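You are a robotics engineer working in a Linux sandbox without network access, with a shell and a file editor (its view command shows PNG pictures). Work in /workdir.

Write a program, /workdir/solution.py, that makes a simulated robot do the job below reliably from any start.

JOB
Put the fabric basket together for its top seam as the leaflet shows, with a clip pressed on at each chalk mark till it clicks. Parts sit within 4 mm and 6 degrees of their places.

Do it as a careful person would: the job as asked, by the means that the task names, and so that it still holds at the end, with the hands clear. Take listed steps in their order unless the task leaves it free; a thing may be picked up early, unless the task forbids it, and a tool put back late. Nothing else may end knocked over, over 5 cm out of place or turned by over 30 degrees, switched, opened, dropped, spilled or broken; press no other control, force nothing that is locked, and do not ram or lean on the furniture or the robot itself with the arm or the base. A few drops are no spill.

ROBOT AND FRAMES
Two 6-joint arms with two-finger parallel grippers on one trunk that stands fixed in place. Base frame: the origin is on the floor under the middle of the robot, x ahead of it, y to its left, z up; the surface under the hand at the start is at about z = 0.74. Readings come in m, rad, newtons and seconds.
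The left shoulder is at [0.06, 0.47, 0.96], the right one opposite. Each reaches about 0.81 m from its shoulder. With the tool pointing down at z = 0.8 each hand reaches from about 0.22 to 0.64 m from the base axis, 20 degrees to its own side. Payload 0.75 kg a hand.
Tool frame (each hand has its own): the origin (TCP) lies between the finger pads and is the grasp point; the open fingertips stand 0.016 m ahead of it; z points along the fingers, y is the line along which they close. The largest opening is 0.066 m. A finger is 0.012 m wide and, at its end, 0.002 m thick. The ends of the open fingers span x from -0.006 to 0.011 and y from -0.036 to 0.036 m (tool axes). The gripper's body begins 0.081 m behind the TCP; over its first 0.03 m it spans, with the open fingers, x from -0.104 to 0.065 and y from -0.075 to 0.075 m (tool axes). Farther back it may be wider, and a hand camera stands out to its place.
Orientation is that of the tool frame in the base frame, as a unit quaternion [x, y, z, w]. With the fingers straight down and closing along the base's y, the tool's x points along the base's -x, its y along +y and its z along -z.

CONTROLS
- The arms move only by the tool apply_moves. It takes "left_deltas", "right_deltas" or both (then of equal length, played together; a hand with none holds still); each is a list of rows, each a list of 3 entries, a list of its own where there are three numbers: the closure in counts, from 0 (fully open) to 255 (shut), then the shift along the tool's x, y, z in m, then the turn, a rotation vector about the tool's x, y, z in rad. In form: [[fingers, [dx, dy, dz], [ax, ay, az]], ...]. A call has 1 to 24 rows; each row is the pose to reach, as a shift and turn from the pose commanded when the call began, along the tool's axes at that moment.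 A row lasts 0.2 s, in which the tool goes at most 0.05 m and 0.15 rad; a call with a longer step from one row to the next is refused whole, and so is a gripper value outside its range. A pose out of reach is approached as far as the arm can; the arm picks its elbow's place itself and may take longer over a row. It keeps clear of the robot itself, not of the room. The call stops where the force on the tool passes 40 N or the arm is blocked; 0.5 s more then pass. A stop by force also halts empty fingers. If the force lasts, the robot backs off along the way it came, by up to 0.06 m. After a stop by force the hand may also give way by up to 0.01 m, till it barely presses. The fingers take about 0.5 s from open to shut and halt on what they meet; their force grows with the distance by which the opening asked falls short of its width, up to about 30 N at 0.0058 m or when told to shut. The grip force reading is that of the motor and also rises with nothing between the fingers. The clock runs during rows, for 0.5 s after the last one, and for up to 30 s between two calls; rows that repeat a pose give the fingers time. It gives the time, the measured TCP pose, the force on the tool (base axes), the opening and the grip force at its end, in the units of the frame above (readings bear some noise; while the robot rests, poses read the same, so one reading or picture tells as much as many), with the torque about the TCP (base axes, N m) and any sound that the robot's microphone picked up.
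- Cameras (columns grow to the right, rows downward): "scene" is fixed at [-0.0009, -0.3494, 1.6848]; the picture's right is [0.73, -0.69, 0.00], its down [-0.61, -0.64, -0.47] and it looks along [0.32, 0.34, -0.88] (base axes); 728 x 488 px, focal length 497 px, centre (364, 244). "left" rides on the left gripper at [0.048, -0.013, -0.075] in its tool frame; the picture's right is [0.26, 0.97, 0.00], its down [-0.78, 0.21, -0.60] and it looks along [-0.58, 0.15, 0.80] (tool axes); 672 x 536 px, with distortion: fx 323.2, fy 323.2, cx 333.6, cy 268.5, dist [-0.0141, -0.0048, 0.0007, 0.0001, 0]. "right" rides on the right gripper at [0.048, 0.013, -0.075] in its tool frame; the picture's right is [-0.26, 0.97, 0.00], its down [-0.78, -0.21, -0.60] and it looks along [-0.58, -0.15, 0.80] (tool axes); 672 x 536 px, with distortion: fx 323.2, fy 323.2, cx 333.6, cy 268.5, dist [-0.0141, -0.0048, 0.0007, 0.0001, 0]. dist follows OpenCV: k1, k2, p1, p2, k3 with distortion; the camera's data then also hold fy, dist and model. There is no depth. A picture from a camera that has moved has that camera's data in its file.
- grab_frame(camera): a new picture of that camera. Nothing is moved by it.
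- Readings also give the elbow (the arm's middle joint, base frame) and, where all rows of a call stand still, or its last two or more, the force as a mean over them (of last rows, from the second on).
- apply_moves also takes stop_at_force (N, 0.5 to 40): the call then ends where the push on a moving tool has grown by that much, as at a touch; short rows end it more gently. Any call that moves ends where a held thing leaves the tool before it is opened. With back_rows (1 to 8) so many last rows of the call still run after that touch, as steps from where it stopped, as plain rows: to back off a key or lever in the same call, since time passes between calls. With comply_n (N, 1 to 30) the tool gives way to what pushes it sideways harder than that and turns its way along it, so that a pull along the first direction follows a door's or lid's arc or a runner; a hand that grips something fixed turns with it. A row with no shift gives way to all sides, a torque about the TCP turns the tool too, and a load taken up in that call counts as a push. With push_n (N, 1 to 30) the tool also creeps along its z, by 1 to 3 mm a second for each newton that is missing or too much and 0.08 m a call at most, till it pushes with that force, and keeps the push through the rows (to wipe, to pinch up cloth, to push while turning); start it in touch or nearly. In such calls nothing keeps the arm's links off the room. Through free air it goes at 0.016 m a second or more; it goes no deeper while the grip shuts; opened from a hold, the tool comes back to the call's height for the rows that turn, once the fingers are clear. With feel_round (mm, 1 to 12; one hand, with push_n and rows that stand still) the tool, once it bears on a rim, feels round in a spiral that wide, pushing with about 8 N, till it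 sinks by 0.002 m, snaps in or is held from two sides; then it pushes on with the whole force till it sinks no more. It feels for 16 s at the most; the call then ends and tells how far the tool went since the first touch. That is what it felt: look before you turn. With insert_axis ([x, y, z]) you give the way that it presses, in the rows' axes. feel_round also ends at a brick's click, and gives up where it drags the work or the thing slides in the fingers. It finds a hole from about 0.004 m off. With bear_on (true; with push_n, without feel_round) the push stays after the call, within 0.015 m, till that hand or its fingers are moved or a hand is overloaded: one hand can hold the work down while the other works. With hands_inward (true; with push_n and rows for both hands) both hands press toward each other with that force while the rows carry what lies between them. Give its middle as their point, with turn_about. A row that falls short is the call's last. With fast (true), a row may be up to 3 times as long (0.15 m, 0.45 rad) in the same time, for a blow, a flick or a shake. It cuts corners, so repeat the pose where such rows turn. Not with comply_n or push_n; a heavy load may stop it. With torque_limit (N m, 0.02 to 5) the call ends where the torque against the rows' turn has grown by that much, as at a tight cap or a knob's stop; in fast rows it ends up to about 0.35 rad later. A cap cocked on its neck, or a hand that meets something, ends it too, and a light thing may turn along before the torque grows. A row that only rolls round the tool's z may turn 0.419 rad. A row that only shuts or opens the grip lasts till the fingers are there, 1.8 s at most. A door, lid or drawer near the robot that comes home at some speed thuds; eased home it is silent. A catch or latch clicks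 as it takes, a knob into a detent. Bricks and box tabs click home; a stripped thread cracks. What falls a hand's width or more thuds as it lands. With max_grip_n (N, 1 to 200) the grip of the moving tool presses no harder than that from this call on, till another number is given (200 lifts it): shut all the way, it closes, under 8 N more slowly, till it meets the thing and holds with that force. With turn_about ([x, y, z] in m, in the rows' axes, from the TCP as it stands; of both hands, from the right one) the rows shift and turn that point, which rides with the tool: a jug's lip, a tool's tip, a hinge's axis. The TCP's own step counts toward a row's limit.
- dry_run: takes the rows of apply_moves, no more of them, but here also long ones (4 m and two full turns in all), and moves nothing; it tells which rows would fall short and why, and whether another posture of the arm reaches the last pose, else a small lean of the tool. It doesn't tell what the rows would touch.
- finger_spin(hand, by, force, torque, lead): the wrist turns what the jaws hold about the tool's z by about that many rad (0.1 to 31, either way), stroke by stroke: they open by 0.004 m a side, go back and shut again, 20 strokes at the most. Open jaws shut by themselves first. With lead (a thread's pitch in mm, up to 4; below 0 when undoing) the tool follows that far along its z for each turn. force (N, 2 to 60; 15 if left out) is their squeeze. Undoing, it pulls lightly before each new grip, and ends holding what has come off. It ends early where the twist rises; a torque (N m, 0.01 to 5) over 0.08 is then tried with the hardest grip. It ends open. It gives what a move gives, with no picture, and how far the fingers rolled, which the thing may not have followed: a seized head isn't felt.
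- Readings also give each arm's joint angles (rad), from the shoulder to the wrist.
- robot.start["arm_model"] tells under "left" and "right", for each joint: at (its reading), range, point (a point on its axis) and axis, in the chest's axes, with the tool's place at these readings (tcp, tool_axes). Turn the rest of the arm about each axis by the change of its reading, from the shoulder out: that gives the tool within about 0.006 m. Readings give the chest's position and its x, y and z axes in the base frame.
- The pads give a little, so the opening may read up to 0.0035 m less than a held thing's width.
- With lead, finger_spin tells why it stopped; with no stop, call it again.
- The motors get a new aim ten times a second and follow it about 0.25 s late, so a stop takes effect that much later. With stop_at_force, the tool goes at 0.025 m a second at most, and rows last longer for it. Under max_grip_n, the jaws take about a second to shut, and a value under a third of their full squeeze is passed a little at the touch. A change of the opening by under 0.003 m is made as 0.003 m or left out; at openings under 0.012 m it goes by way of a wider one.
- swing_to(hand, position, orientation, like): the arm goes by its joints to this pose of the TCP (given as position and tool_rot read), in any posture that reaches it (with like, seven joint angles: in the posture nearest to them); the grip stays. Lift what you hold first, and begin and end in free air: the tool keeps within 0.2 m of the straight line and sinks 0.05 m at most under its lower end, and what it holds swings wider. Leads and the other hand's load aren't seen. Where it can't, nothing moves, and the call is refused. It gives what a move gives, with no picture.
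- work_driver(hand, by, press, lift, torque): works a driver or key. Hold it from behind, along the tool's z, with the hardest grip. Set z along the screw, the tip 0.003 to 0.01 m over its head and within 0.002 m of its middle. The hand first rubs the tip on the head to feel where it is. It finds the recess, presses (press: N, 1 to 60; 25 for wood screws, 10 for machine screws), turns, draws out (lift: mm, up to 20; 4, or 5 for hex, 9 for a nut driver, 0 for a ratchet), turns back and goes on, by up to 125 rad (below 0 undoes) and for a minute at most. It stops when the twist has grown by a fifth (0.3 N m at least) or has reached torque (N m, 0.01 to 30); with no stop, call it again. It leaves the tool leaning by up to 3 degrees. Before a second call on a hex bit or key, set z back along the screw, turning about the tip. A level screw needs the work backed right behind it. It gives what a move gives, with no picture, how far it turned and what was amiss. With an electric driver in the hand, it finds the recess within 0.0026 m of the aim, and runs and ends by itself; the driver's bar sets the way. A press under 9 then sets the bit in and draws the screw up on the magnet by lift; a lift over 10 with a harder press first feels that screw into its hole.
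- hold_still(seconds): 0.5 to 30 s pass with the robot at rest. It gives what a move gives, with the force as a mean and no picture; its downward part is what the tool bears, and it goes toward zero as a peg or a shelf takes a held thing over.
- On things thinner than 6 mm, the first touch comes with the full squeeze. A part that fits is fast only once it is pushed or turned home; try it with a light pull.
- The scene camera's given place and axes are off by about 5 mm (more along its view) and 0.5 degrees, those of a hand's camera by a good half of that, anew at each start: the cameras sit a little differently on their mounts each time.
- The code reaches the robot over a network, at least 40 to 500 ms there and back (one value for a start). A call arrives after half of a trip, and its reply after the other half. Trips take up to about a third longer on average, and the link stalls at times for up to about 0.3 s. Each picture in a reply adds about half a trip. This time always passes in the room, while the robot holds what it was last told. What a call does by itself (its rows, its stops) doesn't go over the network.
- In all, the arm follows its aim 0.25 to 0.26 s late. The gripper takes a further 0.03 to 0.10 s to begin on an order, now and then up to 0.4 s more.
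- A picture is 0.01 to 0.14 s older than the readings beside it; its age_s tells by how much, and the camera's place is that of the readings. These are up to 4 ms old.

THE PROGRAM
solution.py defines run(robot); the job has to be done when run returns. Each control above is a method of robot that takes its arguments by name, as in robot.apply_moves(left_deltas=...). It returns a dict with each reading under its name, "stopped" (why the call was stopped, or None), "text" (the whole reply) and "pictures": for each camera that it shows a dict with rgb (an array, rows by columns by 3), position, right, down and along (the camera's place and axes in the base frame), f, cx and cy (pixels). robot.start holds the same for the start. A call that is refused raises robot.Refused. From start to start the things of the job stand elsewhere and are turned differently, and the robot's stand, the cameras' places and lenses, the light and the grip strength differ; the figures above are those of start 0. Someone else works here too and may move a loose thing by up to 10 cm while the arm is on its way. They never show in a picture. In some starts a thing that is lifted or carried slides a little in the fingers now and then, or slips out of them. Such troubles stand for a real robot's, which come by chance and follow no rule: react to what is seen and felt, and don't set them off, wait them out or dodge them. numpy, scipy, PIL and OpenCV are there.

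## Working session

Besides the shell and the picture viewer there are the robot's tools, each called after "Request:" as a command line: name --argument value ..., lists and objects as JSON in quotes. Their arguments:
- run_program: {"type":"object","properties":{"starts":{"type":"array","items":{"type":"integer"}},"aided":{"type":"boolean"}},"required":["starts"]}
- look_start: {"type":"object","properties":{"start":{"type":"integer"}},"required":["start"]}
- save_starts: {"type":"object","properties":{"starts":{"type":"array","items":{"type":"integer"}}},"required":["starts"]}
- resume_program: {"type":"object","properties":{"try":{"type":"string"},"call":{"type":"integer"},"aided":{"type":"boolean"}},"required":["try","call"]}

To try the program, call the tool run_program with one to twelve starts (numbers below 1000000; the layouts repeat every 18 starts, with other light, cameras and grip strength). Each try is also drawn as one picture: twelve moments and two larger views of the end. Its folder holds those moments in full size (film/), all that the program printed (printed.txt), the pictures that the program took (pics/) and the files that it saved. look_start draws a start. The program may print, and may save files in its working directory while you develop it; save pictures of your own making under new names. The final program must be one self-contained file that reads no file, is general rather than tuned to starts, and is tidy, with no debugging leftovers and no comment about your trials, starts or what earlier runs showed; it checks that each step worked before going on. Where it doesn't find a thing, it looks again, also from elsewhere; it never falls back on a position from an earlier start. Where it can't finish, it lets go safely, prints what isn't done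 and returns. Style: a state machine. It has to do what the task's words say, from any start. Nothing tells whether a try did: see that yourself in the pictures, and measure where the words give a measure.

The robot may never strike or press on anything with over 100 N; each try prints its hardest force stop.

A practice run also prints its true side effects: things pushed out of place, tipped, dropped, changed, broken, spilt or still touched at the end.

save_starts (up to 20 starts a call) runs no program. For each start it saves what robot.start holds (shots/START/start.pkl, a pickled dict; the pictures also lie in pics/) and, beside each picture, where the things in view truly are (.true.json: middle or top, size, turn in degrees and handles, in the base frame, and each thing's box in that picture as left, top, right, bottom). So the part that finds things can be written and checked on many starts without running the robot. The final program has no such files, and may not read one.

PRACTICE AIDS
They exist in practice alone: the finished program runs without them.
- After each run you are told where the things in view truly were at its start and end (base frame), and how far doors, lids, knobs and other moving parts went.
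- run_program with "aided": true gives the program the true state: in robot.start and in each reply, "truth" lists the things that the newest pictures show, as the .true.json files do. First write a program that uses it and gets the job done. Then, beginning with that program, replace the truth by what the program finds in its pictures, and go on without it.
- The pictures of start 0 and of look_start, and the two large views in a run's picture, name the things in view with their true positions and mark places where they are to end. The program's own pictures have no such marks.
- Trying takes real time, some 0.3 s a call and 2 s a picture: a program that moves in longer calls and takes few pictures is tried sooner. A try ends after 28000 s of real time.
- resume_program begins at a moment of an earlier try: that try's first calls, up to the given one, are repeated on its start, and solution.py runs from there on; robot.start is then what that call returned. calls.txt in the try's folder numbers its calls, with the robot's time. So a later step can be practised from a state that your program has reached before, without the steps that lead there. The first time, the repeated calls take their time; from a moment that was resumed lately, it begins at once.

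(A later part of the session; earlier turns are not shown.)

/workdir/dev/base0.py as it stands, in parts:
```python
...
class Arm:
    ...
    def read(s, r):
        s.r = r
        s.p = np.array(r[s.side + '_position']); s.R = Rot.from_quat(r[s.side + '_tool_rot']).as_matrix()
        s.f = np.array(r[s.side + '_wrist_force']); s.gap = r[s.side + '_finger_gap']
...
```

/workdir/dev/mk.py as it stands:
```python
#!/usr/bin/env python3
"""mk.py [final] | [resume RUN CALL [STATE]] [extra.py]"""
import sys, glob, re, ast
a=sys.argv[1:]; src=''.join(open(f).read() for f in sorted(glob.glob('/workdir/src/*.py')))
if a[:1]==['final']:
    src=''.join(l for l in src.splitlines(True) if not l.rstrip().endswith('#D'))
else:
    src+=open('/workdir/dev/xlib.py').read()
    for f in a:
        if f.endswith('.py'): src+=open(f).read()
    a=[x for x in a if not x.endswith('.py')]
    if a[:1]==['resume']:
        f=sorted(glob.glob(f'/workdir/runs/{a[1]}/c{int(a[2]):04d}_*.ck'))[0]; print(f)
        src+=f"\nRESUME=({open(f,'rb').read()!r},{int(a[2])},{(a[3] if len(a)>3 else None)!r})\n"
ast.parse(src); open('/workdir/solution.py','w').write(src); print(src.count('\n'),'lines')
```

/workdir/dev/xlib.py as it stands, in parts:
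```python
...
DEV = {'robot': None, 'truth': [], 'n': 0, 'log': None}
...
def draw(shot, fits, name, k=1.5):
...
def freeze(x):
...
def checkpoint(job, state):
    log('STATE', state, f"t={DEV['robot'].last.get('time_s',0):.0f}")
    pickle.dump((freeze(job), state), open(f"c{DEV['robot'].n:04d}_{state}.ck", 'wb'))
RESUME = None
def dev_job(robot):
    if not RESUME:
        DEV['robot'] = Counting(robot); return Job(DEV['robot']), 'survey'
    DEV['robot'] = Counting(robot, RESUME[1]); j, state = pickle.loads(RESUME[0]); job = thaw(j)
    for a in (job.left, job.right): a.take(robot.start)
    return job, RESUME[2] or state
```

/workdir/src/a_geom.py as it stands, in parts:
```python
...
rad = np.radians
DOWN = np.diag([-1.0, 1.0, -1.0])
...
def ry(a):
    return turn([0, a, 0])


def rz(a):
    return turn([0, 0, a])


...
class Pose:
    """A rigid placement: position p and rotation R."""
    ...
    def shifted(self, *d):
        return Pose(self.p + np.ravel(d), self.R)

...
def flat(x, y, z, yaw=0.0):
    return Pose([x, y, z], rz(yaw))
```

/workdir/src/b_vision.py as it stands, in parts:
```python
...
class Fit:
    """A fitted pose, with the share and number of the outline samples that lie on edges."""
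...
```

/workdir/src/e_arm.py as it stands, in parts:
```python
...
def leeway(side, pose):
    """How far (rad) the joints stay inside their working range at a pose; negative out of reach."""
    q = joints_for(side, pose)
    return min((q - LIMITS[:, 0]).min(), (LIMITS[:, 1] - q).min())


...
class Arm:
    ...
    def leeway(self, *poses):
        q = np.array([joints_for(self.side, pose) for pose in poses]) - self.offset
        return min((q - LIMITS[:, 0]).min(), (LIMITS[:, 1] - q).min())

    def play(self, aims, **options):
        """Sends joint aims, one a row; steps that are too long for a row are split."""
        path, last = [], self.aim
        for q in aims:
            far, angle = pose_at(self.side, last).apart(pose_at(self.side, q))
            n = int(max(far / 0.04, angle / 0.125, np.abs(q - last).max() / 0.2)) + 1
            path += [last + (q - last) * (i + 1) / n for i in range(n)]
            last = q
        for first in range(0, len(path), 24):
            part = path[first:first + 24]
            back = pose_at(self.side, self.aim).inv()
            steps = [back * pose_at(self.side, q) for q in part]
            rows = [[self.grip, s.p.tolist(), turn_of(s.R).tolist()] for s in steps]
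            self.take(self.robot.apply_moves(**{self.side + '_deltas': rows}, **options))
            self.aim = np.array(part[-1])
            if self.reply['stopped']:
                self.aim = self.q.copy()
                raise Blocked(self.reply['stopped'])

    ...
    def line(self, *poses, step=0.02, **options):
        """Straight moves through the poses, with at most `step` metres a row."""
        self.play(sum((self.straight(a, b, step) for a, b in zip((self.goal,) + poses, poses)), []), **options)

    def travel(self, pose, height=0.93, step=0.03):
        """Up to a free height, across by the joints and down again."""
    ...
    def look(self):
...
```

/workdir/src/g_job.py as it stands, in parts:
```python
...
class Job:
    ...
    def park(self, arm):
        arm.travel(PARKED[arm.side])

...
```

```bash
cd /workdir; grep -v "stroke\|locate\|learn" runs/015_start0/log.txt | cut -c1-230
```

```text
[0] STATE survey t=0
[21] STATE take_lining t=42
[29]   hold [87.3  0.  88. ] rot [127.28 127.28   0.  ] [ 1.44 -0.5   0.02] rot [ 0.    0.08 -0.05] 0.002
[31]   in hand 0.8571428571428571 12 [ 0.7  -1.56  1.12] rot [-0.09  0.3   0.02]
[31] STATE put_lining t=60
[33]   in hand 0.8666666666666667 13 [-1.47 -1.36  0.47] rot [-0.29  0.25  0.23] 0.0 0 [0. 0. 0.] rot [0. 0. 0.]
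[43] STATE take_pad t=86
[53]   hold [ 0.  0. 30.] rot [180.  -0.   0.] [-0.67  0.13 -0.21] rot [ 0.14 -0.12  0.52] 0.0039
[55]   in hand 0.9574468085106383 45 [-0.04  0.12 -0.27] rot [-0.02  0.26  0.56]
[55] STATE put_pad t=110
[57]   in hand 0.8 28 [-0.84  0.24 -0.14] rot [0.01 0.16 0.06] 0.8181818181818182 27 [-1.07  0.91  0.43] rot [ 0.04  0.03 -0.6 ]
[68] STATE take_basket t=140
[74]   hold [-90.5   0.   90. ] rot [ 120.95 -120.95   12.71] [-0.27 -0.02 -1.06] rot [ 0.36 -0.22  0.34] 0.0083
[76]   in hand 0.9672131147540983 59 [-1.44  1.58 -1.97] rot [ 0.15  1.   -0.12]
[76] STATE put_basket t=161
[90] STATE take_sheet t=193
[93]   sheet 0.8589743589743589 67 [ 0.79 -0.49  0.37] rot [1.34 0.03 0.07]
[98]   hold [41.  0. 89.] rot [180.  -0.   0.] [ 0.84 -0.09 -1.16] rot [-0.21  0.24  0.12] 0.0013
[99] STATE put_sheet t=215
[102]   sheet 0.89 58 [ 0.89 -0.03 -0.71] rot [ 0.02 -0.3  -0.05] basket 0.85 197 [ 1.08 -0.42  0.57] rot [-0.06  0.14 -0.13]
[102]    rel [ 75.96  -2.52 118.55] rot [-0.62  4.41 -0.13] [3.4 0.7 1.4]
[108]   sheet 0.86 57 [ 0.47 -0.05 -0.12] rot [-0.07 -0.3  -0.09] basket 0.81 153 [1.1  0.78 1.58] rot [-0.21  0.11 -0.13]
[108]    rel [ 73.14   1.33 102.53] rot [-0.42  4.75 -0.  ] [0.  0.1 1.9]
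[110]   sheet 0.98 65 [-0.01 -0.45 -0.07] rot [-0.17  0.02  0.16] basket 0.88 202 [ 1.41 -0.25  0.46] rot [-0.16  0.04 -0.04]
[110]    rel [ 73.14  -1.44 104.29] rot [-0.19  5.18 -0.04] [0.4 0.3 2.9]
[112]   sheet 0.88 58 [0.09 0.35 0.03] rot [ 0.14 -0.07 -0.12] basket 0.84 198 [ 1.03 -0.16  0.44] rot [-0.14  0.07 -0.08]
[112]    rel [ 73.03   0.22 103.25] rot [-0.03  5.13 -0.12] [ 1.2 -0.1  3.4]
[114]   sheet 0.92 59 [0.   0.12 0.09] rot [ 0.03  0.01 -0.07] basket 0.88 195 [ 1.51 -0.06  0.41] rot [-0.1  -0.03 -0.07]
[114]    rel [72.94 -0.03 95.31] rot [-0.14  5.22 -0.02] [1.4 0.5 3.3]
[116]   sheet 0.95 36 [-0.25  0.03  0.45] rot [-0.02  0.19  0.01] basket 0.92 195 [ 0.95 -0.26  0.28] rot [-0.12  0.1  -0.04]
[116]    rel [76.52  0.27 80.6 ] rot [-0.02  4.6   0.11] [1.  0.1 2.9]
[118]   sheet 0.85 17 [-0.67  0.01  0.43] rot [-0.02  0.4  -0.02] basket 0.76 74 [0.53 0.24 0.19] rot [-0.11 -0.01 -0.41]
[118]    rel [75.43  0.16 32.9 ] rot [-0.2   0.64  0.27] [1.2 1.1 2.6]
[123]    TRUE basket shell [0.439, -0.472, 0.79] 180.0 0 [0.74, 0.84]
[123]    TRUE long stiffener [0.52, -0.148, 0.794] -90.0 1 [0.748, 0.84]
[123]    TRUE short stiffener [0.521, -0.3, 0.777] -90.0 0 [0.748, 0.806]
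[123]    TRUE basket handle [0.418, -0.138, 0.8] -90.0 0 [0.748, 0.852]
[123]    TRUE long stiffener [0.441, -0.408, 0.79] -1.0 0 [0.744, 0.836]
[123]    TRUE short stiffener [0.471, -0.3, 0.777] -90.0 0 [0.748, 0.806]
[123]    TRUE basket handle [0.418, -0.282, 0.8] -90.0 0 [0.748, 0.852]
[123] STATE take_sheet t=256
[125]   sheet 0.8571428571428571 102 [ 0.72 -0.03  0.23] rot [-0.99  0.07  0.12]
[130]   hold [41.  0. 89.] rot [180.  -0.   0.] [ 0.23  1.08 -0.29] rot [-0.21  0.19  0.32] 0.0013
[131] STATE put_sheet t=272
[133]   sheet 0.97 63 [ 0.04 -0.04 -0.67] rot [ 0.02 -0.1  -0.1 ] basket 0.88 88 [-0.13  0.66 -0.67] rot [-0.07  0.37  0.16]
[133]    rel [ 75.38  -0.55 115.09] rot [-0.8   4.95  0.3 ] [ 4.5 -1.4  1.4]
[136]   sheet 0.98 63 [-0.03  0.14  0.07] rot [ 0.05  0.02 -0.06] basket 0.88 81 [-0.01  0.48 -1.17] rot [-0.05  0.3   0.1 ]
[136]    rel [ 72.26   0.05 103.92] rot [0.05 5.03 0.14] [ 1.8 -0.1  3.1]
[138]   sheet 0.98 64 [ 0.23 -0.37 -0.12] rot [-0.17 -0.14  0.08] basket 0.88 83 [-0.31  0.65 -0.89] rot [-0.01  0.48  0.24]
[138]    rel [73.2  -0.47 95.38] rot [-0.14  5.05  0.2 ] [ 2.2 -0.1  3.1]
[140]   sheet 1.00 37 [-0.    0.02  0.04] rot [ 0.   -0.   -0.01] basket 0.80 82 [ 0.15  0.31 -0.71] rot [ 0.    0.33 -0.02]
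[140]    rel [77.56 -0.39 80.39] rot [-0.13  4.25  0.09] [ 1.1 -0.9  3.1]
[142]   sheet 1.00 19 [ 0.39  0.04 -0.19] rot [ 0.02 -0.22 -0.01] basket 0.72 26 [ 0.65 -0.56 -0.41] rot [-0.12  0.22  0.22]
[142]    rel [77.81 -1.18 32.49] rot [-0.39 -0.28 -0.08] [ 1.2 -0.6  3.5]
[147]    TRUE basket shell [0.439, -0.474, 0.79] 180.0 0 [0.74, 0.84]
[147]    TRUE long stiffener [0.44, -0.539, 0.79] 180.0 0 [0.744, 0.836]
[147]    TRUE short stiffener [0.519, -0.301, 0.777] -90.0 0 [0.748, 0.806]
[147]    TRUE basket handle [0.416, -0.139, 0.8] -90.0 0 [0.748, 0.852]
[147]    TRUE long stiffener [0.44, -0.409, 0.79] -1.0 0 [0.744, 0.836]
[147]    TRUE short stiffener [0.469, -0.301, 0.777] -90.0 0 [0.748, 0.806]
[147]    TRUE basket handle [0.416, -0.283, 0.8] -90.0 0 [0.748, 0.852]
[147] STATE take_sheet t=298
[149]   sheet 0.9615384615384616 75 [-0.31  1.01  0.32] rot [-0.84  0.02  0.2 ]
[155]   hold [16.  0. 55.] rot [180.  -0.   0.] [ 0.09  1.19 -0.62] rot [-0.17  0.28 -0.02] 0.0013
[156] STATE put_sheet t=318
[158]   sheet 0.69 34 [ 0.74  0.29 -0.19] rot [ 0.22  0.04 -0.01] basket 0.74 103 [-0.28  0.31 -0.15] rot [ 0.02 -0.    0.02]
[158]    rel [ 48.78  -1.48 121.59] rot [-0.09  4.79 -0.06] [ 1.5 -0.2  3.2]
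[161]   sheet 0.92 45 [ 0.15 -0.21  0.08] rot [-0.16 -0.08 -0.  ] basket 0.83 106 [ 0.12  0.67 -0.56] rot [ 0.13 -0.07  0.05]
[161]    rel [ 47.86   0.16 103.06] rot [-0.1   4.7  -0.14] [0.5 0.7 2. ]
[163]   sheet 0.91 43 [ 0.44 -0.52  0.01] rot [-0.38 -0.37  0.08] basket 0.79 84 [-0.16  0.18 -0.55] rot [ 0.01 -0.    0.15]
[163]    rel [48.18 -0.74 95.78] rot [-0.45  4.37  0.05] [0.2 0.8 1.8]
[165]   sheet 0.88 22 [0.07 0.02 0.02] rot [ 0.01 -0.05 -0.02] basket 0.77 69 [ 0.07  0.26 -0.51] rot [ 0.03 -0.06  0.17]
[165]    rel [51.7  -0.29 80.29] rot [-0.18  3.7  -0.16] [ 2.2 -0.1  2.5]
[167]   sheet 0.90 18 [ 0.07  0.02 -0.  ] rot [ 0.01 -0.09 -0.02] basket 0.74 59 [-0.23 -0.97 -0.18] rot [-0.02 -0.03  0.04]
[167]    rel [52.29 -0.08 66.47] rot [-0.23 -0.26  0.04] [ 2.  -0.4  3.3]
[172]    TRUE basket shell [0.439, -0.474, 0.79] 180.0 0 [0.74, 0.84]
[172]    TRUE long stiffener [0.44, -0.539, 0.79] 180.0 0 [0.744, 0.836]
[172]    TRUE short stiffener [0.515, -0.302, 0.777] -90.0 1 [0.748, 0.806]
[172]    TRUE basket handle [0.414, -0.14, 0.8] -91.0 0 [0.748, 0.852]
[172]    TRUE long stiffener [0.44, -0.408, 0.79] -1.0 0 [0.744, 0.836]
[172]    TRUE short stiffener [0.529, -0.475, 0.773] -90.0 0 [0.744, 0.802]
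[172]    TRUE basket handle [0.413, -0.284, 0.8] -90.0 0 [0.748, 0.852]
[172] STATE take_sheet t=343
[174]   sheet 0.24390243902439024 20 [-3.67  0.04 -0.  ] rot [-0.06 -0.01 -0.02]
[180]   hold [16.  0. 55.] rot [180.  -0.   0.] [ 0.17  0.92 -2.72] rot [-0.48  0.51  0.23] 0.0013
[181] STATE put_sheet t=362
[183]   sheet 0.98 50 [ 3.45 -0.13 -0.16] rot [-0.14 -0.2   0.  ] basket 0.85 51 [ 0.11  0.17 -0.51] rot [ 0.01 -0.13  0.23]
[183]    rel [ 52.25  -4.23 123.8 ] rot [-0.31  4.57 -0.41] [0.6 0.3 2.6]
[189]   sheet 0.98 50 [-0.08  0.17  0.27] rot [ 0.06  0.17 -0.17] basket 0.91 48 [ 0.42  0.16 -0.92] rot [0.15 0.07 0.06]
[189]    rel [ 47.84   0.65 102.48] rot [-0.28  5.29 -0.2 ] [1.  0.7 3.1]
[192]   sheet 0.92 47 [ 0.71 -0.88  0.28] rot [-0.72 -0.59 -0.02] basket 0.85 34 [-0.56  0.5  -0.73] rot [0.12 0.03 0.24]
[192]    rel [ 49.02  -1.99 103.91] rot [-0.77  4.34  0.03] [1.4 1.  2.9]
[195]   sheet 0.82 40 [-2.58  0.84  0.12] rot [ 0.68  0.46 -0.07] basket 0.88 45 [ 0.17  0.02 -0.7 ] rot [ 0.12  0.07 -0.04]
[195]    rel [ 45.48   1.88 103.68] rot [0.56 5.54 0.03] [ 1.5 -0.1  3.4]
[197]   sheet 0.98 50 [ 1.94  0.14 -0.13] rot [ 0.08  0.09 -0.07] basket 0.83 35 [ 0.13  0.23 -0.68] rot [0.14 0.08 0.14]
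[197]    rel [ 50.63  -0.38 102.56] rot [-0.02  5.15 -0.22] [0.7 0.7 2.5]
[199]   sheet 0.98 50 [ 1.8   0.36 -0.16] rot [ 0.24  0.2  -0.1 ] basket 0.92 45 [ 0.32  0.32 -0.8 ] rot [ 0.19 -0.01  0.12]
[199]    rel [49.95  0.61 94.55] rot [ 0.16  5.19 -0.18] [1.4 0.4 3.4]
[201]   sheet 0.96 24 [ 2.08  0.05 -0.23] rot [ 0.03 -0.1  -0.02] basket 0.73 35 [ 0.07  0.52 -0.81] rot [ 0.05  0.02 -0.09]
[201]    rel [53.01  0.37 79.75] rot [0.08 3.88 0.05] [ 1.2 -0.8  4.2]
[203]   sheet 1.00 20 [ 2.07  0.04 -0.24] rot [ 0.02 -0.09 -0.02] basket 0.76 22 [-0.11  0.05 -0.56] rot [ 0.01  0.   -0.05]
[203]    rel [53.4  -0.41 66.41] rot [-0.12 -0.15  0.17] [ 0.8 -0.1  3.1]
[208]    TRUE basket shell [0.439, -0.473, 0.79] 180.0 0 [0.74, 0.84]
[208]    TRUE long stiffener [0.44, -0.539, 0.79] 180.0 0 [0.744, 0.836]
[208]    TRUE short stiffener [0.349, -0.473, 0.773] -90.0 0 [0.744, 0.802]
[208]    TRUE basket handle [0.416, -0.141, 0.8] -91.0 0 [0.748, 0.852]
[208]    TRUE long stiffener [0.44, -0.408, 0.79] -1.0 0 [0.744, 0.836]
[208]    TRUE short stiffener [0.529, -0.475, 0.773] -90.0 0 [0.744, 0.802]
[208]    TRUE basket handle [0.414, -0.284, 0.8] -91.0 0 [0.748, 0.852]
[208] STATE take_sheet t=409
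[210]   sheet 0.7377049180327869 90 [-1.08  0.16  0.76] rot [-1.72  0.01  0.36]
[215]   hold [ 0.  0. 99.] rot [180.  -0.   0.] [-0.01  0.17 -0.66] rot [0.03 0.14 0.13] 0.0016
[216] STATE put_sheet t=426
[218]   sheet 0.87 48 [ 0.22 -0.17  0.37] rot [-0.02 -0.28  0.08] basket 0.98 258 [ 0.33  0.65 -0.43] rot [ 0.18 -0.2   0.02]
[218]    rel [ 47.72  -0.51 118.56] rot [ 0.49  4.73 -0.3 ] [2.2 0.3 3.1]
[224]   sheet 0.82 45 [ 0.39 -0.18  0.42] rot [-0.04 -0.42  0.11] basket 0.96 216 [ 0.1   1.06 -0.41] rot [ 0.21 -0.19 -0.08]
[224]    rel [ 48.3    0.13 103.56] rot [0.03 4.73 0.18] [1.9 0.1 2.3]
[226]   sheet 0.82 42 [ 0.21 -0.21  0.18] rot [-0.08 -0.16  0.1 ] basket 0.97 195 [ 0.14  0.42 -0.28] rot [ 0.15 -0.18  0.05]
[226]    rel [47.59 -0.53 94.9 ] rot [-0.09  4.99  0.25] [1.1 0.4 2.8]
[228]   sheet 0.67 30 [-1.7  -0.   -0.71] rot [ 0.07  0.36 -0.13] basket 0.77 115 [ 0.06 -1.21 -0.3 ] rot [ 0.06 -0.04 -0.05]
[228]    rel [56.37 -2.32 85.09] rot [-0.69  4.37  0.42] [ 1.2  2.2 10.2]
[230]   sheet 0.51 29 [ 1.35 -0.21 -0.28] rot [-0.07 -0.33 -0.03] basket 0.79 94 [ 0.98 -1.21 -0.44] rot [-0.09  0.09 -0.43]
[230]    rel [73.63 -5.18 79.39] rot [-2.13 -0.97  1.79] [ 1.7  5.8 19.5]
[235]    TRUE basket shell [0.44, -0.474, 0.79] 179.0 0 [0.74, 0.84]
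[235]    TRUE long stiffener [0.44, -0.539, 0.79] 179.0 0 [0.744, 0.836]
[235]    TRUE short stiffener [0.35, -0.473, 0.773] -91.0 0 [0.744, 0.802]
[235]    TRUE basket handle [0.414, -0.142, 0.8] -91.0 0 [0.748, 0.852]
[235]    TRUE long stiffener [0.442, -0.409, 0.79] -1.0 0 [0.744, 0.836]
[235]    TRUE short stiffener [0.53, -0.476, 0.773] -91.0 0 [0.744, 0.802]
[235]    TRUE basket handle [0.53, -0.467, 0.87] -91.0 22 [0.802, 0.938]
[235] STATE take_sheet t=459
[237]   sheet 0.8292682926829268 102 [-2.03  0.43  0.67] rot [-1.5   0.06  0.02]
[243]   hold [ 0.  0. 99.] rot [180.  -0.   0.] [ 0.25 -0.41 -0.16] rot [-0.15 -0.23 -0.07] 0.0016
[244] STATE put_sheet t=479
[246]   sheet 0.53 27 [-3.62 -0.01  0.56] rot [-0.06  1.26  0.02] basket 0.94 152 [-0.31  0.27 -0.29] rot [-0.15  0.14 -0.14]
[246]    rel [ 47.12   0.21 121.12] rot [-0.52  5.17  0.15] [ 1.1 -0.6  3.8]
[249]   sheet 0.55 27 [-0.79 -0.24  0.42] rot [-0.15  0.26  0.03] basket 0.95 106 [-0.25  0.56 -0.7 ] rot [-0.07  0.13  0.04]
[249]    rel [ 48.3   -0.55 103.78] rot [-0.25  5.23  0.13] [1.  0.2 3.4]
[251]   sheet 0.66 31 [ 0.48  0.09 -0.03] rot [ 0.05 -0.08  0.04] basket 0.95 109 [-0.15  0.48 -0.54] rot [-0.04  0.1  -0.09]
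[251]    rel [ 48.36   0.59 102.71] rot [0.09 4.93 0.14] [0.6 0.3 3.2]
[253]   sheet 0.67 33 [-0.34 -0.02  0.1 ] rot [-0.01  0.15  0.02] basket 0.93 101 [ 0.14  0.42 -0.18] rot [-0.07  0.01  0.1 ]
[253]    rel [ 47.82  -0.36 102.75] rot [0.09 5.13 0.13] [1.1 0.4 3.2]
[255]   sheet 0.59 27 [-3.04 -0.11  0.57] rot [-0.06  0.92  0.05] basket 0.97 92 [-0.35  0.45 -0.46] rot [-0.02  0.05  0.1 ]
[255]    rel [44.81 -0.76 95.23] rot [0.09 5.84 0.22] [ 0.3 -0.7  3.1]
[257]   sheet 0.53 20 [-2.11  0.17  0.29] rot [0.05 0.81 0.03] basket 0.97 62 [-0.27  1.45 -0.31] rot [-0.14 -0.15 -0.45]
[257]    rel [46.44 -0.52 79.81] rot [0.21 4.91 0.36] [ 0.9 -0.3  3.1]
[259]   sheet 0.64 23 [-0.38 -0.24 -0.09] rot [-0.06  0.18  0.06] basket 0.97 39 [-0.4   1.38 -0.38] rot [-0.04 -0.08 -0.39]
[259]    rel [49.29 -0.94 65.24] rot [-0.13  0.04  0.58] [-0.5  0.5  7.5]
[264]    TRUE basket shell [0.439, -0.474, 0.79] 179.0 0 [0.74, 0.84]
[264]    TRUE long stiffener [0.439, -0.539, 0.79] 179.0 0 [0.744, 0.836]
[264]    TRUE short stiffener [0.349, -0.472, 0.773] -91.0 0 [0.744, 0.802]
[264]    TRUE basket handle [0.349, -0.471, 0.854] -92.0 1 [0.802, 0.906]
[264]    TRUE long stiffener [0.442, -0.409, 0.79] -1.0 0 [0.744, 0.836]
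[264]    TRUE short stiffener [0.53, -0.476, 0.773] -91.0 0 [0.744, 0.802]
[264]    TRUE basket handle [0.529, -0.466, 0.87] -91.0 22 [0.802, 0.938]
```

```bash
cd /workdir; R=runs/015_start0; python dev/mont.py $R/d0033*.jpg $R/d0057*.jpg $R/d0112*.jpg $R/d0136*.jpg $R/d0195*.jpg $R/d0224*.jpg $R/d0228*.jpg $R/d0249*.jpg $R/d0264*.jpg -c 3 -s 0.6
```

```text
(no output)
```

View /workdir/v/a.png

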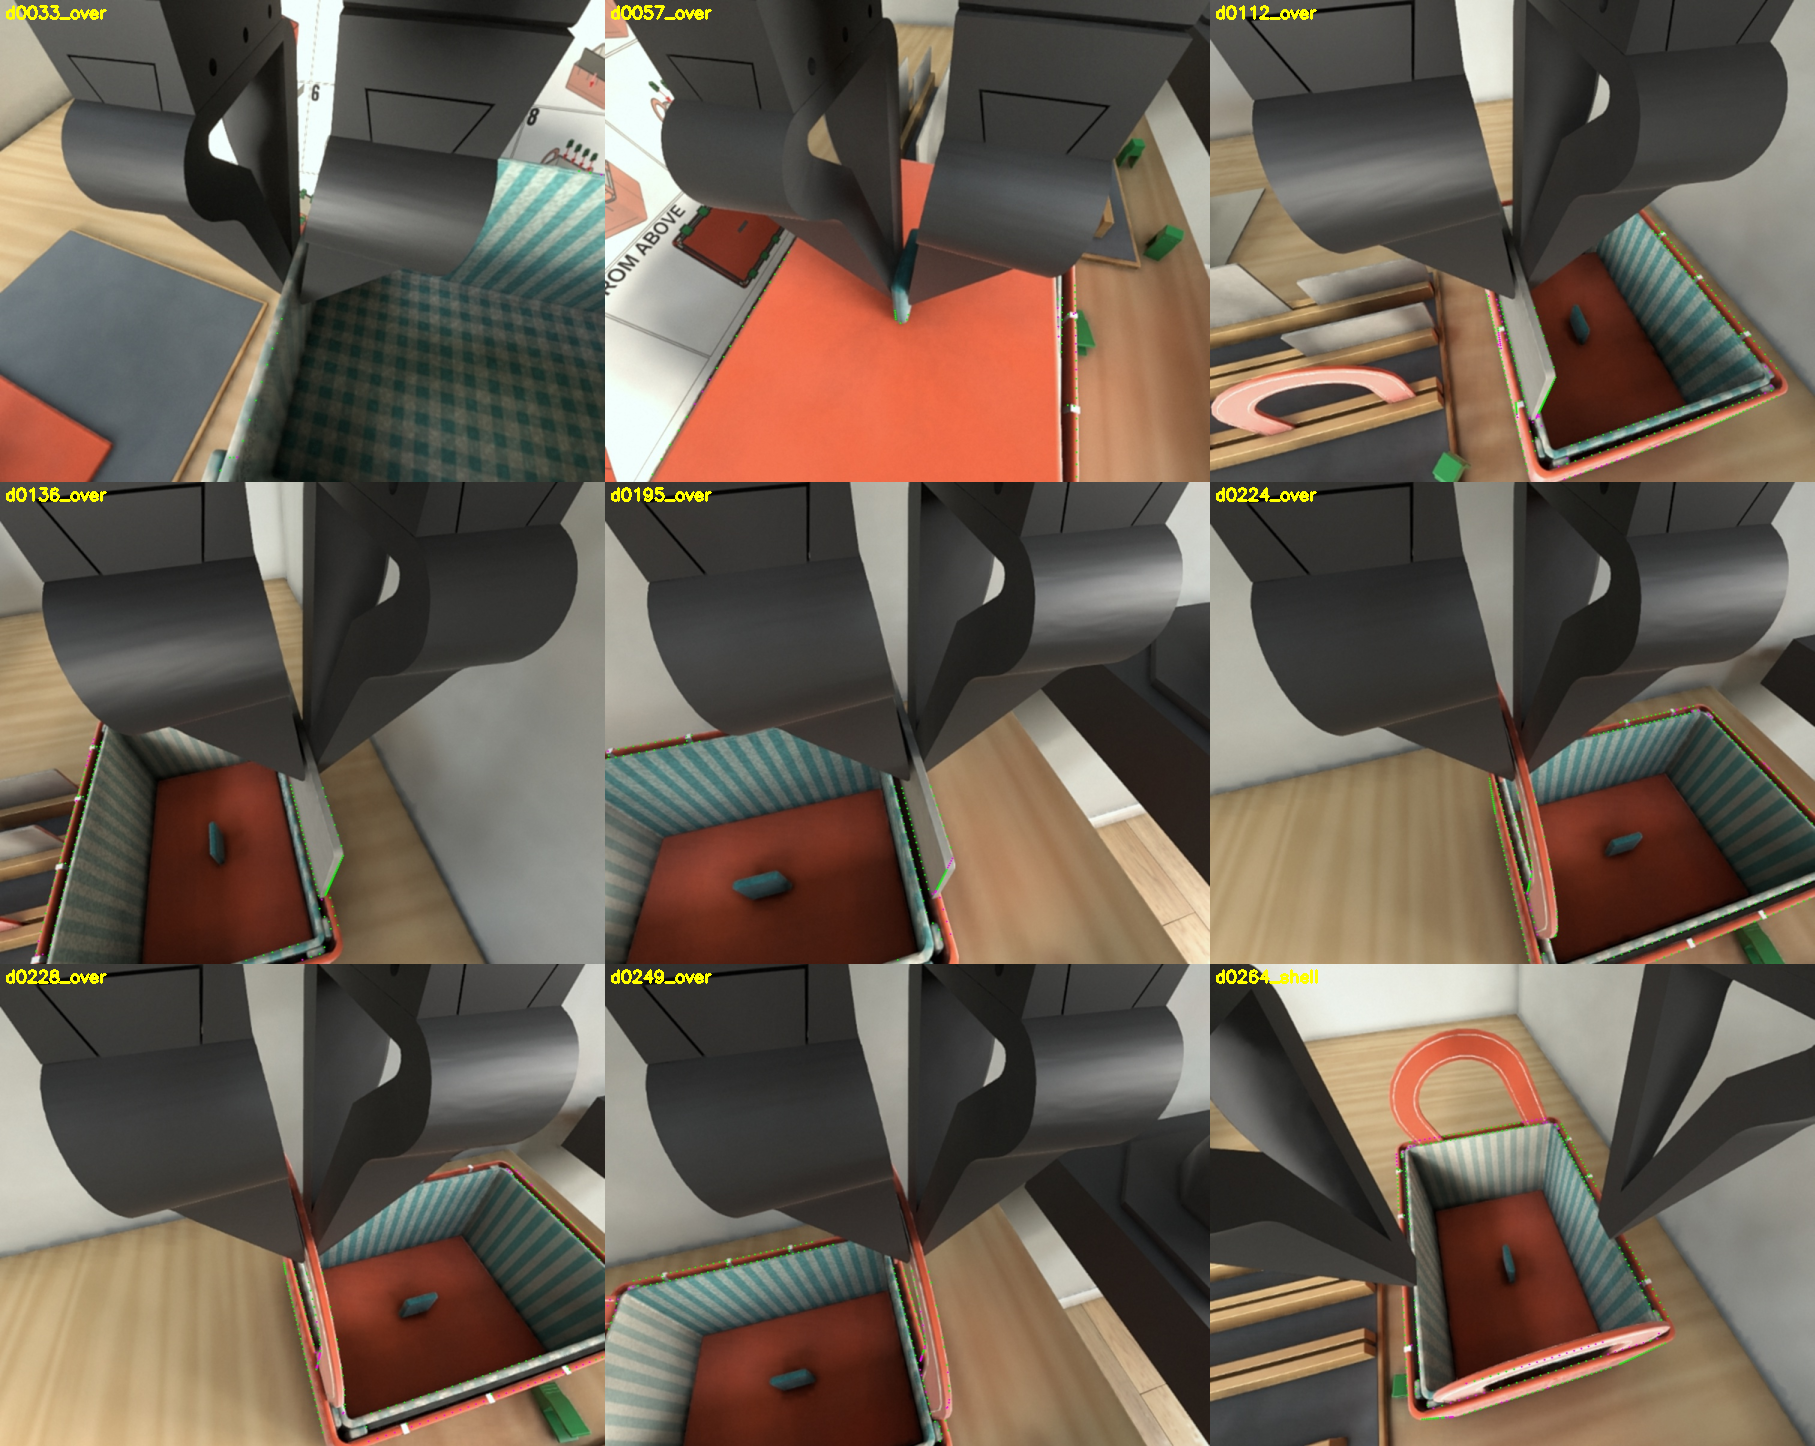

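```bash
cd /workdir; grep "stroke" runs/015_start0/log.txt | sed -n '1,200p' | awk '{$2="";print}' | cut -c1-70 | paste - - | column -t -s$'\t' | head -40
python - <<'E'
s=open('/workdir/src/e_arm.py').read()
s=s.replace("""            self.aim = np.array(part[-1])
""","""            DEV.setdefault('moves', []).append((DEV['robot'].n, self.side, np.array([self.aim] + part), self.q, self.force, self.grip))  #D
            self.aim = np.array(part[-1])
""")
open('/workdir/src/e_arm.py','w').write(s)
s=open('/workdir/dev/xlib.py').read()
s=s.replace("    pickle.dump((freeze(job), state)","    pickle.dump(DEV.get('moves'), open('moves.pkl', 'wb'))\n    pickle.dump((freeze(job), state)")
open('/workdir/dev/xlib.py','w').write(s)
E
cat > dev/x5.py <<'E'


def run(robot):
    job,_=dev_job(robot); L,R=job.left,job.right
    L.travel(Pose([0.36,0.2,1.03],rz(rad(-90))@ry(rad(-55))@DOWN))
    for yaw in (0,90,180-35):
        R.travel(Pose([0.36,-0.12,0.97],rz(rad(yaw))@DOWN)); sh=L.look(); draw(sh,[Fit(R.now)],'hand')
    job.park(L)
    rng=np.random.default_rng(0)
    for k in range(14):
        P=Pose([rng.uniform(0.3,0.58),rng.uniform(-0.52,-0.15),0.9],rz(rng.uniform(-1,1.5))@DOWN)
        if R.leeway(P,P.shifted(0,0,0.06))<0.03: continue
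        R.travel(P.shifted(0,0,0.04),0.9)
        R.line(P,step=0.005); R.line(P.shifted(0,0,0.012),step=0.004); R.line(P.shifted(0,0,0.04),step=0.008)
        R.line(P.shifted(0.02,0.02,0.04)*flat(0,0,0,0.1),step=0.008); R.line(P.shifted(0,0,0.04),step=0.008)
    checkpoint(job,'end')
E
dev/mk.py dev/x5.py
```

```text
1168 lines
bash: column: command not found
```

Request:
run_program --starts '[18,21,28]' --aided true

```text
start 18: the program crashed; ended at 133 s after 63 calls; force stops 0; side effects: none; picture: runs/016_start18/film.png
truly, at the start (base frame, m): basket shell middle [0.435, 0.065, 0.79], turned -92.0 degrees; striped lining middle [0.47, 0.367, 0.796], turned -99.0 degrees; base pad middle [0.322, 0.39, 0.765], turned -99.0 degrees; long stiffener middle [0.523, -0.148, 0.794], turned -90.0 degrees; short stiffener middle [0.522, -0.3, 0.777], turned -90.0 degrees; basket handle middle [0.419, -0.138, 0.8], turned -90.0 degrees; long stiffener middle [0.473, -0.148, 0.794], turned -90.0 degrees; short stiffener middle [0.472, -0.3, 0.777], turned -90.0 degrees; basket handle middle [0.419, -0.282, 0.8], turned -90.0 degrees; binding clip middle [0.325, 0.012, 0.749], turned -173.0 degrees; binding clip middle [0.335, -0.157, 0.764], turned 87.0 degrees; binding clip middle [0.359, -0.24, 0.769], turned -90.0 degrees; binding clip middle [0.367, -0.354, 0.764], turned 47.0 degrees; binding clip middle [0.245, -0.09, 0.756], turned -21.0 degrees; binding clip middle [0.25, -0.223, 0.756], turned 94.0 degrees; binding clip middle [0.279, -0.244, 0.764], turned -5.0 degrees
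truly, at the end (base frame, m): basket shell middle [0.435, 0.065, 0.79], turned -92.0 degrees; striped lining middle [0.47, 0.367, 0.796], turned -99.0 degrees; base pad middle [0.322, 0.39, 0.765], turned -99.0 degrees; long stiffener middle [0.523, -0.148, 0.794], turned -90.0 degrees; short stiffener middle [0.522, -0.3, 0.777], turned -90.0 degrees; basket handle middle [0.419, -0.138, 0.8], turned -90.0 degrees; long stiffener middle [0.473, -0.148, 0.794], turned -90.0 degrees; short stiffener middle [0.472, -0.3, 0.777], turned -90.0 degrees; basket handle middle [0.419, -0.282, 0.8], turned -90.0 degrees; binding clip middle [0.325, 0.012, 0.749], turned -173.0 degrees; binding clip middle [0.335, -0.157, 0.764], turned 87.0 degrees; binding clip middle [0.359, -0.24, 0.769], turned -90.0 degrees; binding clip middle [0.367, -0.354, 0.764], turned 47.0 degrees; binding clip middle [0.245, -0.09, 0.756], turned -21.0 degrees; binding clip middle [0.25, -0.223, 0.756], turned 94.0 degrees; binding clip middle [0.279, -0.244, 0.764], turned -5.0 degrees
Traceback (most recent call last):
  File "solution.py", line 1167, in run
    R.line(P.shifted(0.02,0.02,0.04)*flat(0,0,0,0.1),step=0.008); R.line(P.shifted(0,0,0.04),step=0.008)
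    ~~~~~~^^^^^^^^^^^^^^^^^^^^^^^^^^^^^^^^^^^^^^^^^^^^^^^^^^^^^^
  File "solution.py", line 680, in line
    self.play(sum((self.straight(a, b, step) for a, b in zip((self.goal,) + poses, poses)), []), **options)
              ~~~^^^^^^^^^^^^^^^^^^^^^^^^^^^^^^^^^^^^^^^^^^^^^^^^^^^^^^^^^^^^^^^^^^^^^^^^^^^^^^
  File "solution.py", line 680, in <genexpr>
    self.play(sum((self.straight(a, b, step) for a, b in zip((self.goal,) + poses, poses)), []), **options)
                   ~~~~~~~~~~~~~^^^^^^^^^^^^
  File "solution.py", line 676, in straight
    return [self.aim_for(start.toward(pose, (i + 1) / n)) for i in range(n)]
            ~~~~~~~~~~~~^^^^^^^^^^^^^^^^^^^^^^^^^^^^^^^^^
  File "solution.py", line 670, in aim_for
    raise Blocked('out of reach')
<run_path>.Blocked: out of reach

start 21: the program crashed; ended at 130 s after 63 calls; force stops 0; side effects: none; picture: runs/016_start21/film.png
truly, at the start (base frame, m): basket shell middle [0.44, 0.083, 0.79], turned -84.0 degrees; striped lining middle [0.49, 0.365, 0.796], turned -94.0 degrees; base pad middle [0.301, 0.312, 0.765], turned -103.0 degrees; long stiffener middle [0.523, -0.148, 0.794], turned -90.0 degrees; short stiffener middle [0.522, -0.3, 0.777], turned -90.0 degrees; basket handle middle [0.419, -0.138, 0.8], turned -90.0 degrees; long stiffener middle [0.473, -0.148, 0.794], turned -90.0 degrees; short stiffener middle [0.472, -0.3, 0.777], turned -90.0 degrees; basket handle middle [0.419, -0.282, 0.8], turned -90.0 degrees; binding clip middle [0.433, -0.039, 0.747], turned -86.0 degrees; binding clip middle [0.376, -0.163, 0.764], turned 92.0 degrees; binding clip middle [0.359, -0.24, 0.769], turned -90.0 degrees; binding clip middle [0.393, -0.305, 0.764], turned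 -20.0 degrees; binding clip middle [0.296, -0.015, 0.747], turned 164.0 degrees; binding clip middle [0.325, -0.196, 0.764], turned 14.0 degrees; binding clip middle [0.279, -0.213, 0.764], turned -127.0 degrees
truly, at the end (base frame, m): basket shell middle [0.44, 0.083, 0.79], turned -84.0 degrees; striped lining middle [0.49, 0.365, 0.796], turned -94.0 degrees; base pad middle [0.301, 0.312, 0.765], turned -103.0 degrees; long stiffener middle [0.523, -0.148, 0.794], turned -90.0 degrees; short stiffener middle [0.522, -0.3, 0.777], turned -90.0 degrees; basket handle middle [0.419, -0.138, 0.8], turned -90.0 degrees; long stiffener middle [0.473, -0.148, 0.794], turned -90.0 degrees; short stiffener middle [0.472, -0.3, 0.777], turned -90.0 degrees; basket handle middle [0.419, -0.282, 0.8], turned -90.0 degrees; binding clip middle [0.376, -0.163, 0.764], turned 92.0 degrees; binding clip middle [0.359, -0.24, 0.769], turned -90.0 degrees; binding clip middle [0.393, -0.305, 0.764], turned -20.0 degrees; binding clip middle [0.325, -0.196, 0.764], turned 14.0 degrees; binding clip middle [0.279, -0.213, 0.764], turned -127.0 degrees; binding clip middle [0.332, -0.273, 0.764], turned -109.0 degrees; basket parts board middle [0.407, -0.21, 0.756], turned -90.0 degrees
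Traceback (most recent call last):
  File "solution.py", line 1167, in run
    R.line(P.shifted(0.02,0.02,0.04)*flat(0,0,0,0.1),step=0.008); R.line(P.shifted(0,0,0.04),step=0.008)
    ~~~~~~^^^^^^^^^^^^^^^^^^^^^^^^^^^^^^^^^^^^^^^^^^^^^^^^^^^^^^
  File "solution.py", line 680, in line
    self.play(sum((self.straight(a, b, step) for a, b in zip((self.goal,) + poses, poses)), []), **options)
              ~~~^^^^^^^^^^^^^^^^^^^^^^^^^^^^^^^^^^^^^^^^^^^^^^^^^^^^^^^^^^^^^^^^^^^^^^^^^^^^^^
  File "solution.py", line 680, in <genexpr>
    self.play(sum((self.straight(a, b, step) for a, b in zip((self.goal,) + poses, poses)), []), **options)
                   ~~~~~~~~~~~~~^^^^^^^^^^^^
  File "solution.py", line 676, in straight
    return [self.aim_for(start.toward(pose, (i + 1) / n)) for i in range(n)]
            ~~~~~~~~~~~~^^^^^^^^^^^^^^^^^^^^^^^^^^^^^^^^^
  File "solution.py", line 670, in aim_for
    raise Blocked('out of reach')
<run_path>.Blocked: out of reach

start 28: the program crashed; ended at 154 s after 63 calls; force stops 0; side effects: none; picture: runs/016_start28/film.png
truly, at the start (base frame, m): basket shell middle [0.45, 0.068, 0.79], turned -91.0 degrees; striped lining middle [0.532, 0.357, 0.796], turned -90.0 degrees; base pad middle [0.382, 0.355, 0.765], turned -90.0 degrees; long stiffener middle [0.573, -0.148, 0.794], turned -90.0 degrees; short stiffener middle [0.572, -0.3, 0.777], turned -90.0 degrees; basket handle middle [0.469, -0.138, 0.8], turned -90.0 degrees; long stiffener middle [0.523, -0.148, 0.794], turned -90.0 degrees; short stiffener middle [0.522, -0.3, 0.777], turned -90.0 degrees; basket handle middle [0.469, -0.282, 0.8], turned -90.0 degrees; binding clip middle [0.443, -0.105, 0.764], turned -166.0 degrees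; binding clip middle [0.433, -0.154, 0.764], turned 112.0 degrees; binding clip middle [0.409, -0.24, 0.769], turned -90.0 degrees; binding clip middle [0.395, -0.345, 0.764], turned 13.0 degrees; binding clip middle [0.344, -0.072, 0.764], turned 3.0 degrees; binding clip middle [0.285, -0.149, 0.756], turned 101.0 degrees; binding clip middle [0.291, -0.276, 0.756], turned -72.0 degrees
truly, at the end (base frame, m): basket shell middle [0.45, 0.068, 0.79], turned -91.0 degrees; striped lining middle [0.532, 0.357, 0.796], turned -90.0 degrees; base pad middle [0.382, 0.355, 0.765], turned -90.0 degrees; long stiffener middle [0.573, -0.148, 0.794], turned -90.0 degrees; short stiffener middle [0.572, -0.3, 0.777], turned -90.0 degrees; basket handle middle [0.469, -0.138, 0.8], turned -90.0 degrees; long stiffener middle [0.523, -0.148, 0.794], turned -90.0 degrees; short stiffener middle [0.522, -0.3, 0.777], turned -90.0 degrees; basket handle middle [0.469, -0.282, 0.8], turned -90.0 degrees; binding clip middle [0.443, -0.105, 0.764], turned -166.0 degrees; binding clip middle [0.433, -0.154, 0.764], turned 112.0 degrees; binding clip middle [0.409, -0.24, 0.769], turned -90.0 degrees; binding clip middle [0.395, -0.345, 0.764], turned 13.0 degrees; binding clip middle [0.344, -0.072, 0.764], turned 3.0 degrees; binding clip middle [0.285, -0.149, 0.756], turned 101.0 degrees; binding clip middle [0.291, -0.276, 0.756], turned -72.0 degrees
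Traceback (most recent call last):
  File "solution.py", line 1167, in run
    R.line(P.shifted(0.02,0.02,0.04)*flat(0,0,0,0.1),step=0.008); R.line(P.shifted(0,0,0.04),step=0.008)
    ~~~~~~^^^^^^^^^^^^^^^^^^^^^^^^^^^^^^^^^^^^^^^^^^^^^^^^^^^^^^
  File "solution.py", line 680, in line
    self.play(sum((self.straight(a, b, step) for a, b in zip((self.goal,) + poses, poses)), []), **options)
              ~~~^^^^^^^^^^^^^^^^^^^^^^^^^^^^^^^^^^^^^^^^^^^^^^^^^^^^^^^^^^^^^^^^^^^^^^^^^^^^^^
  File "solution.py", line 680, in <genexpr>
    self.play(sum((self.straight(a, b, step) for a, b in zip((self.goal,) + poses, poses)), []), **options)
                   ~~~~~~~~~~~~~^^^^^^^^^^^^
  File "solution.py", line 676, in straight
    return [self.aim_for(start.toward(pose, (i + 1) / n)) for i in range(n)]
            ~~~~~~~~~~~~^^^^^^^^^^^^^^^^^^^^^^^^^^^^^^^^^
  File "solution.py", line 670, in aim_for
    raise Blocked('out of reach')
<run_path>.Blocked: out of reach
```

```bash
cd /workdir; python dev/mont.py runs/016_start18/d*hand.jpg -c 3 -s 0.6
```

```text
(no output)
```

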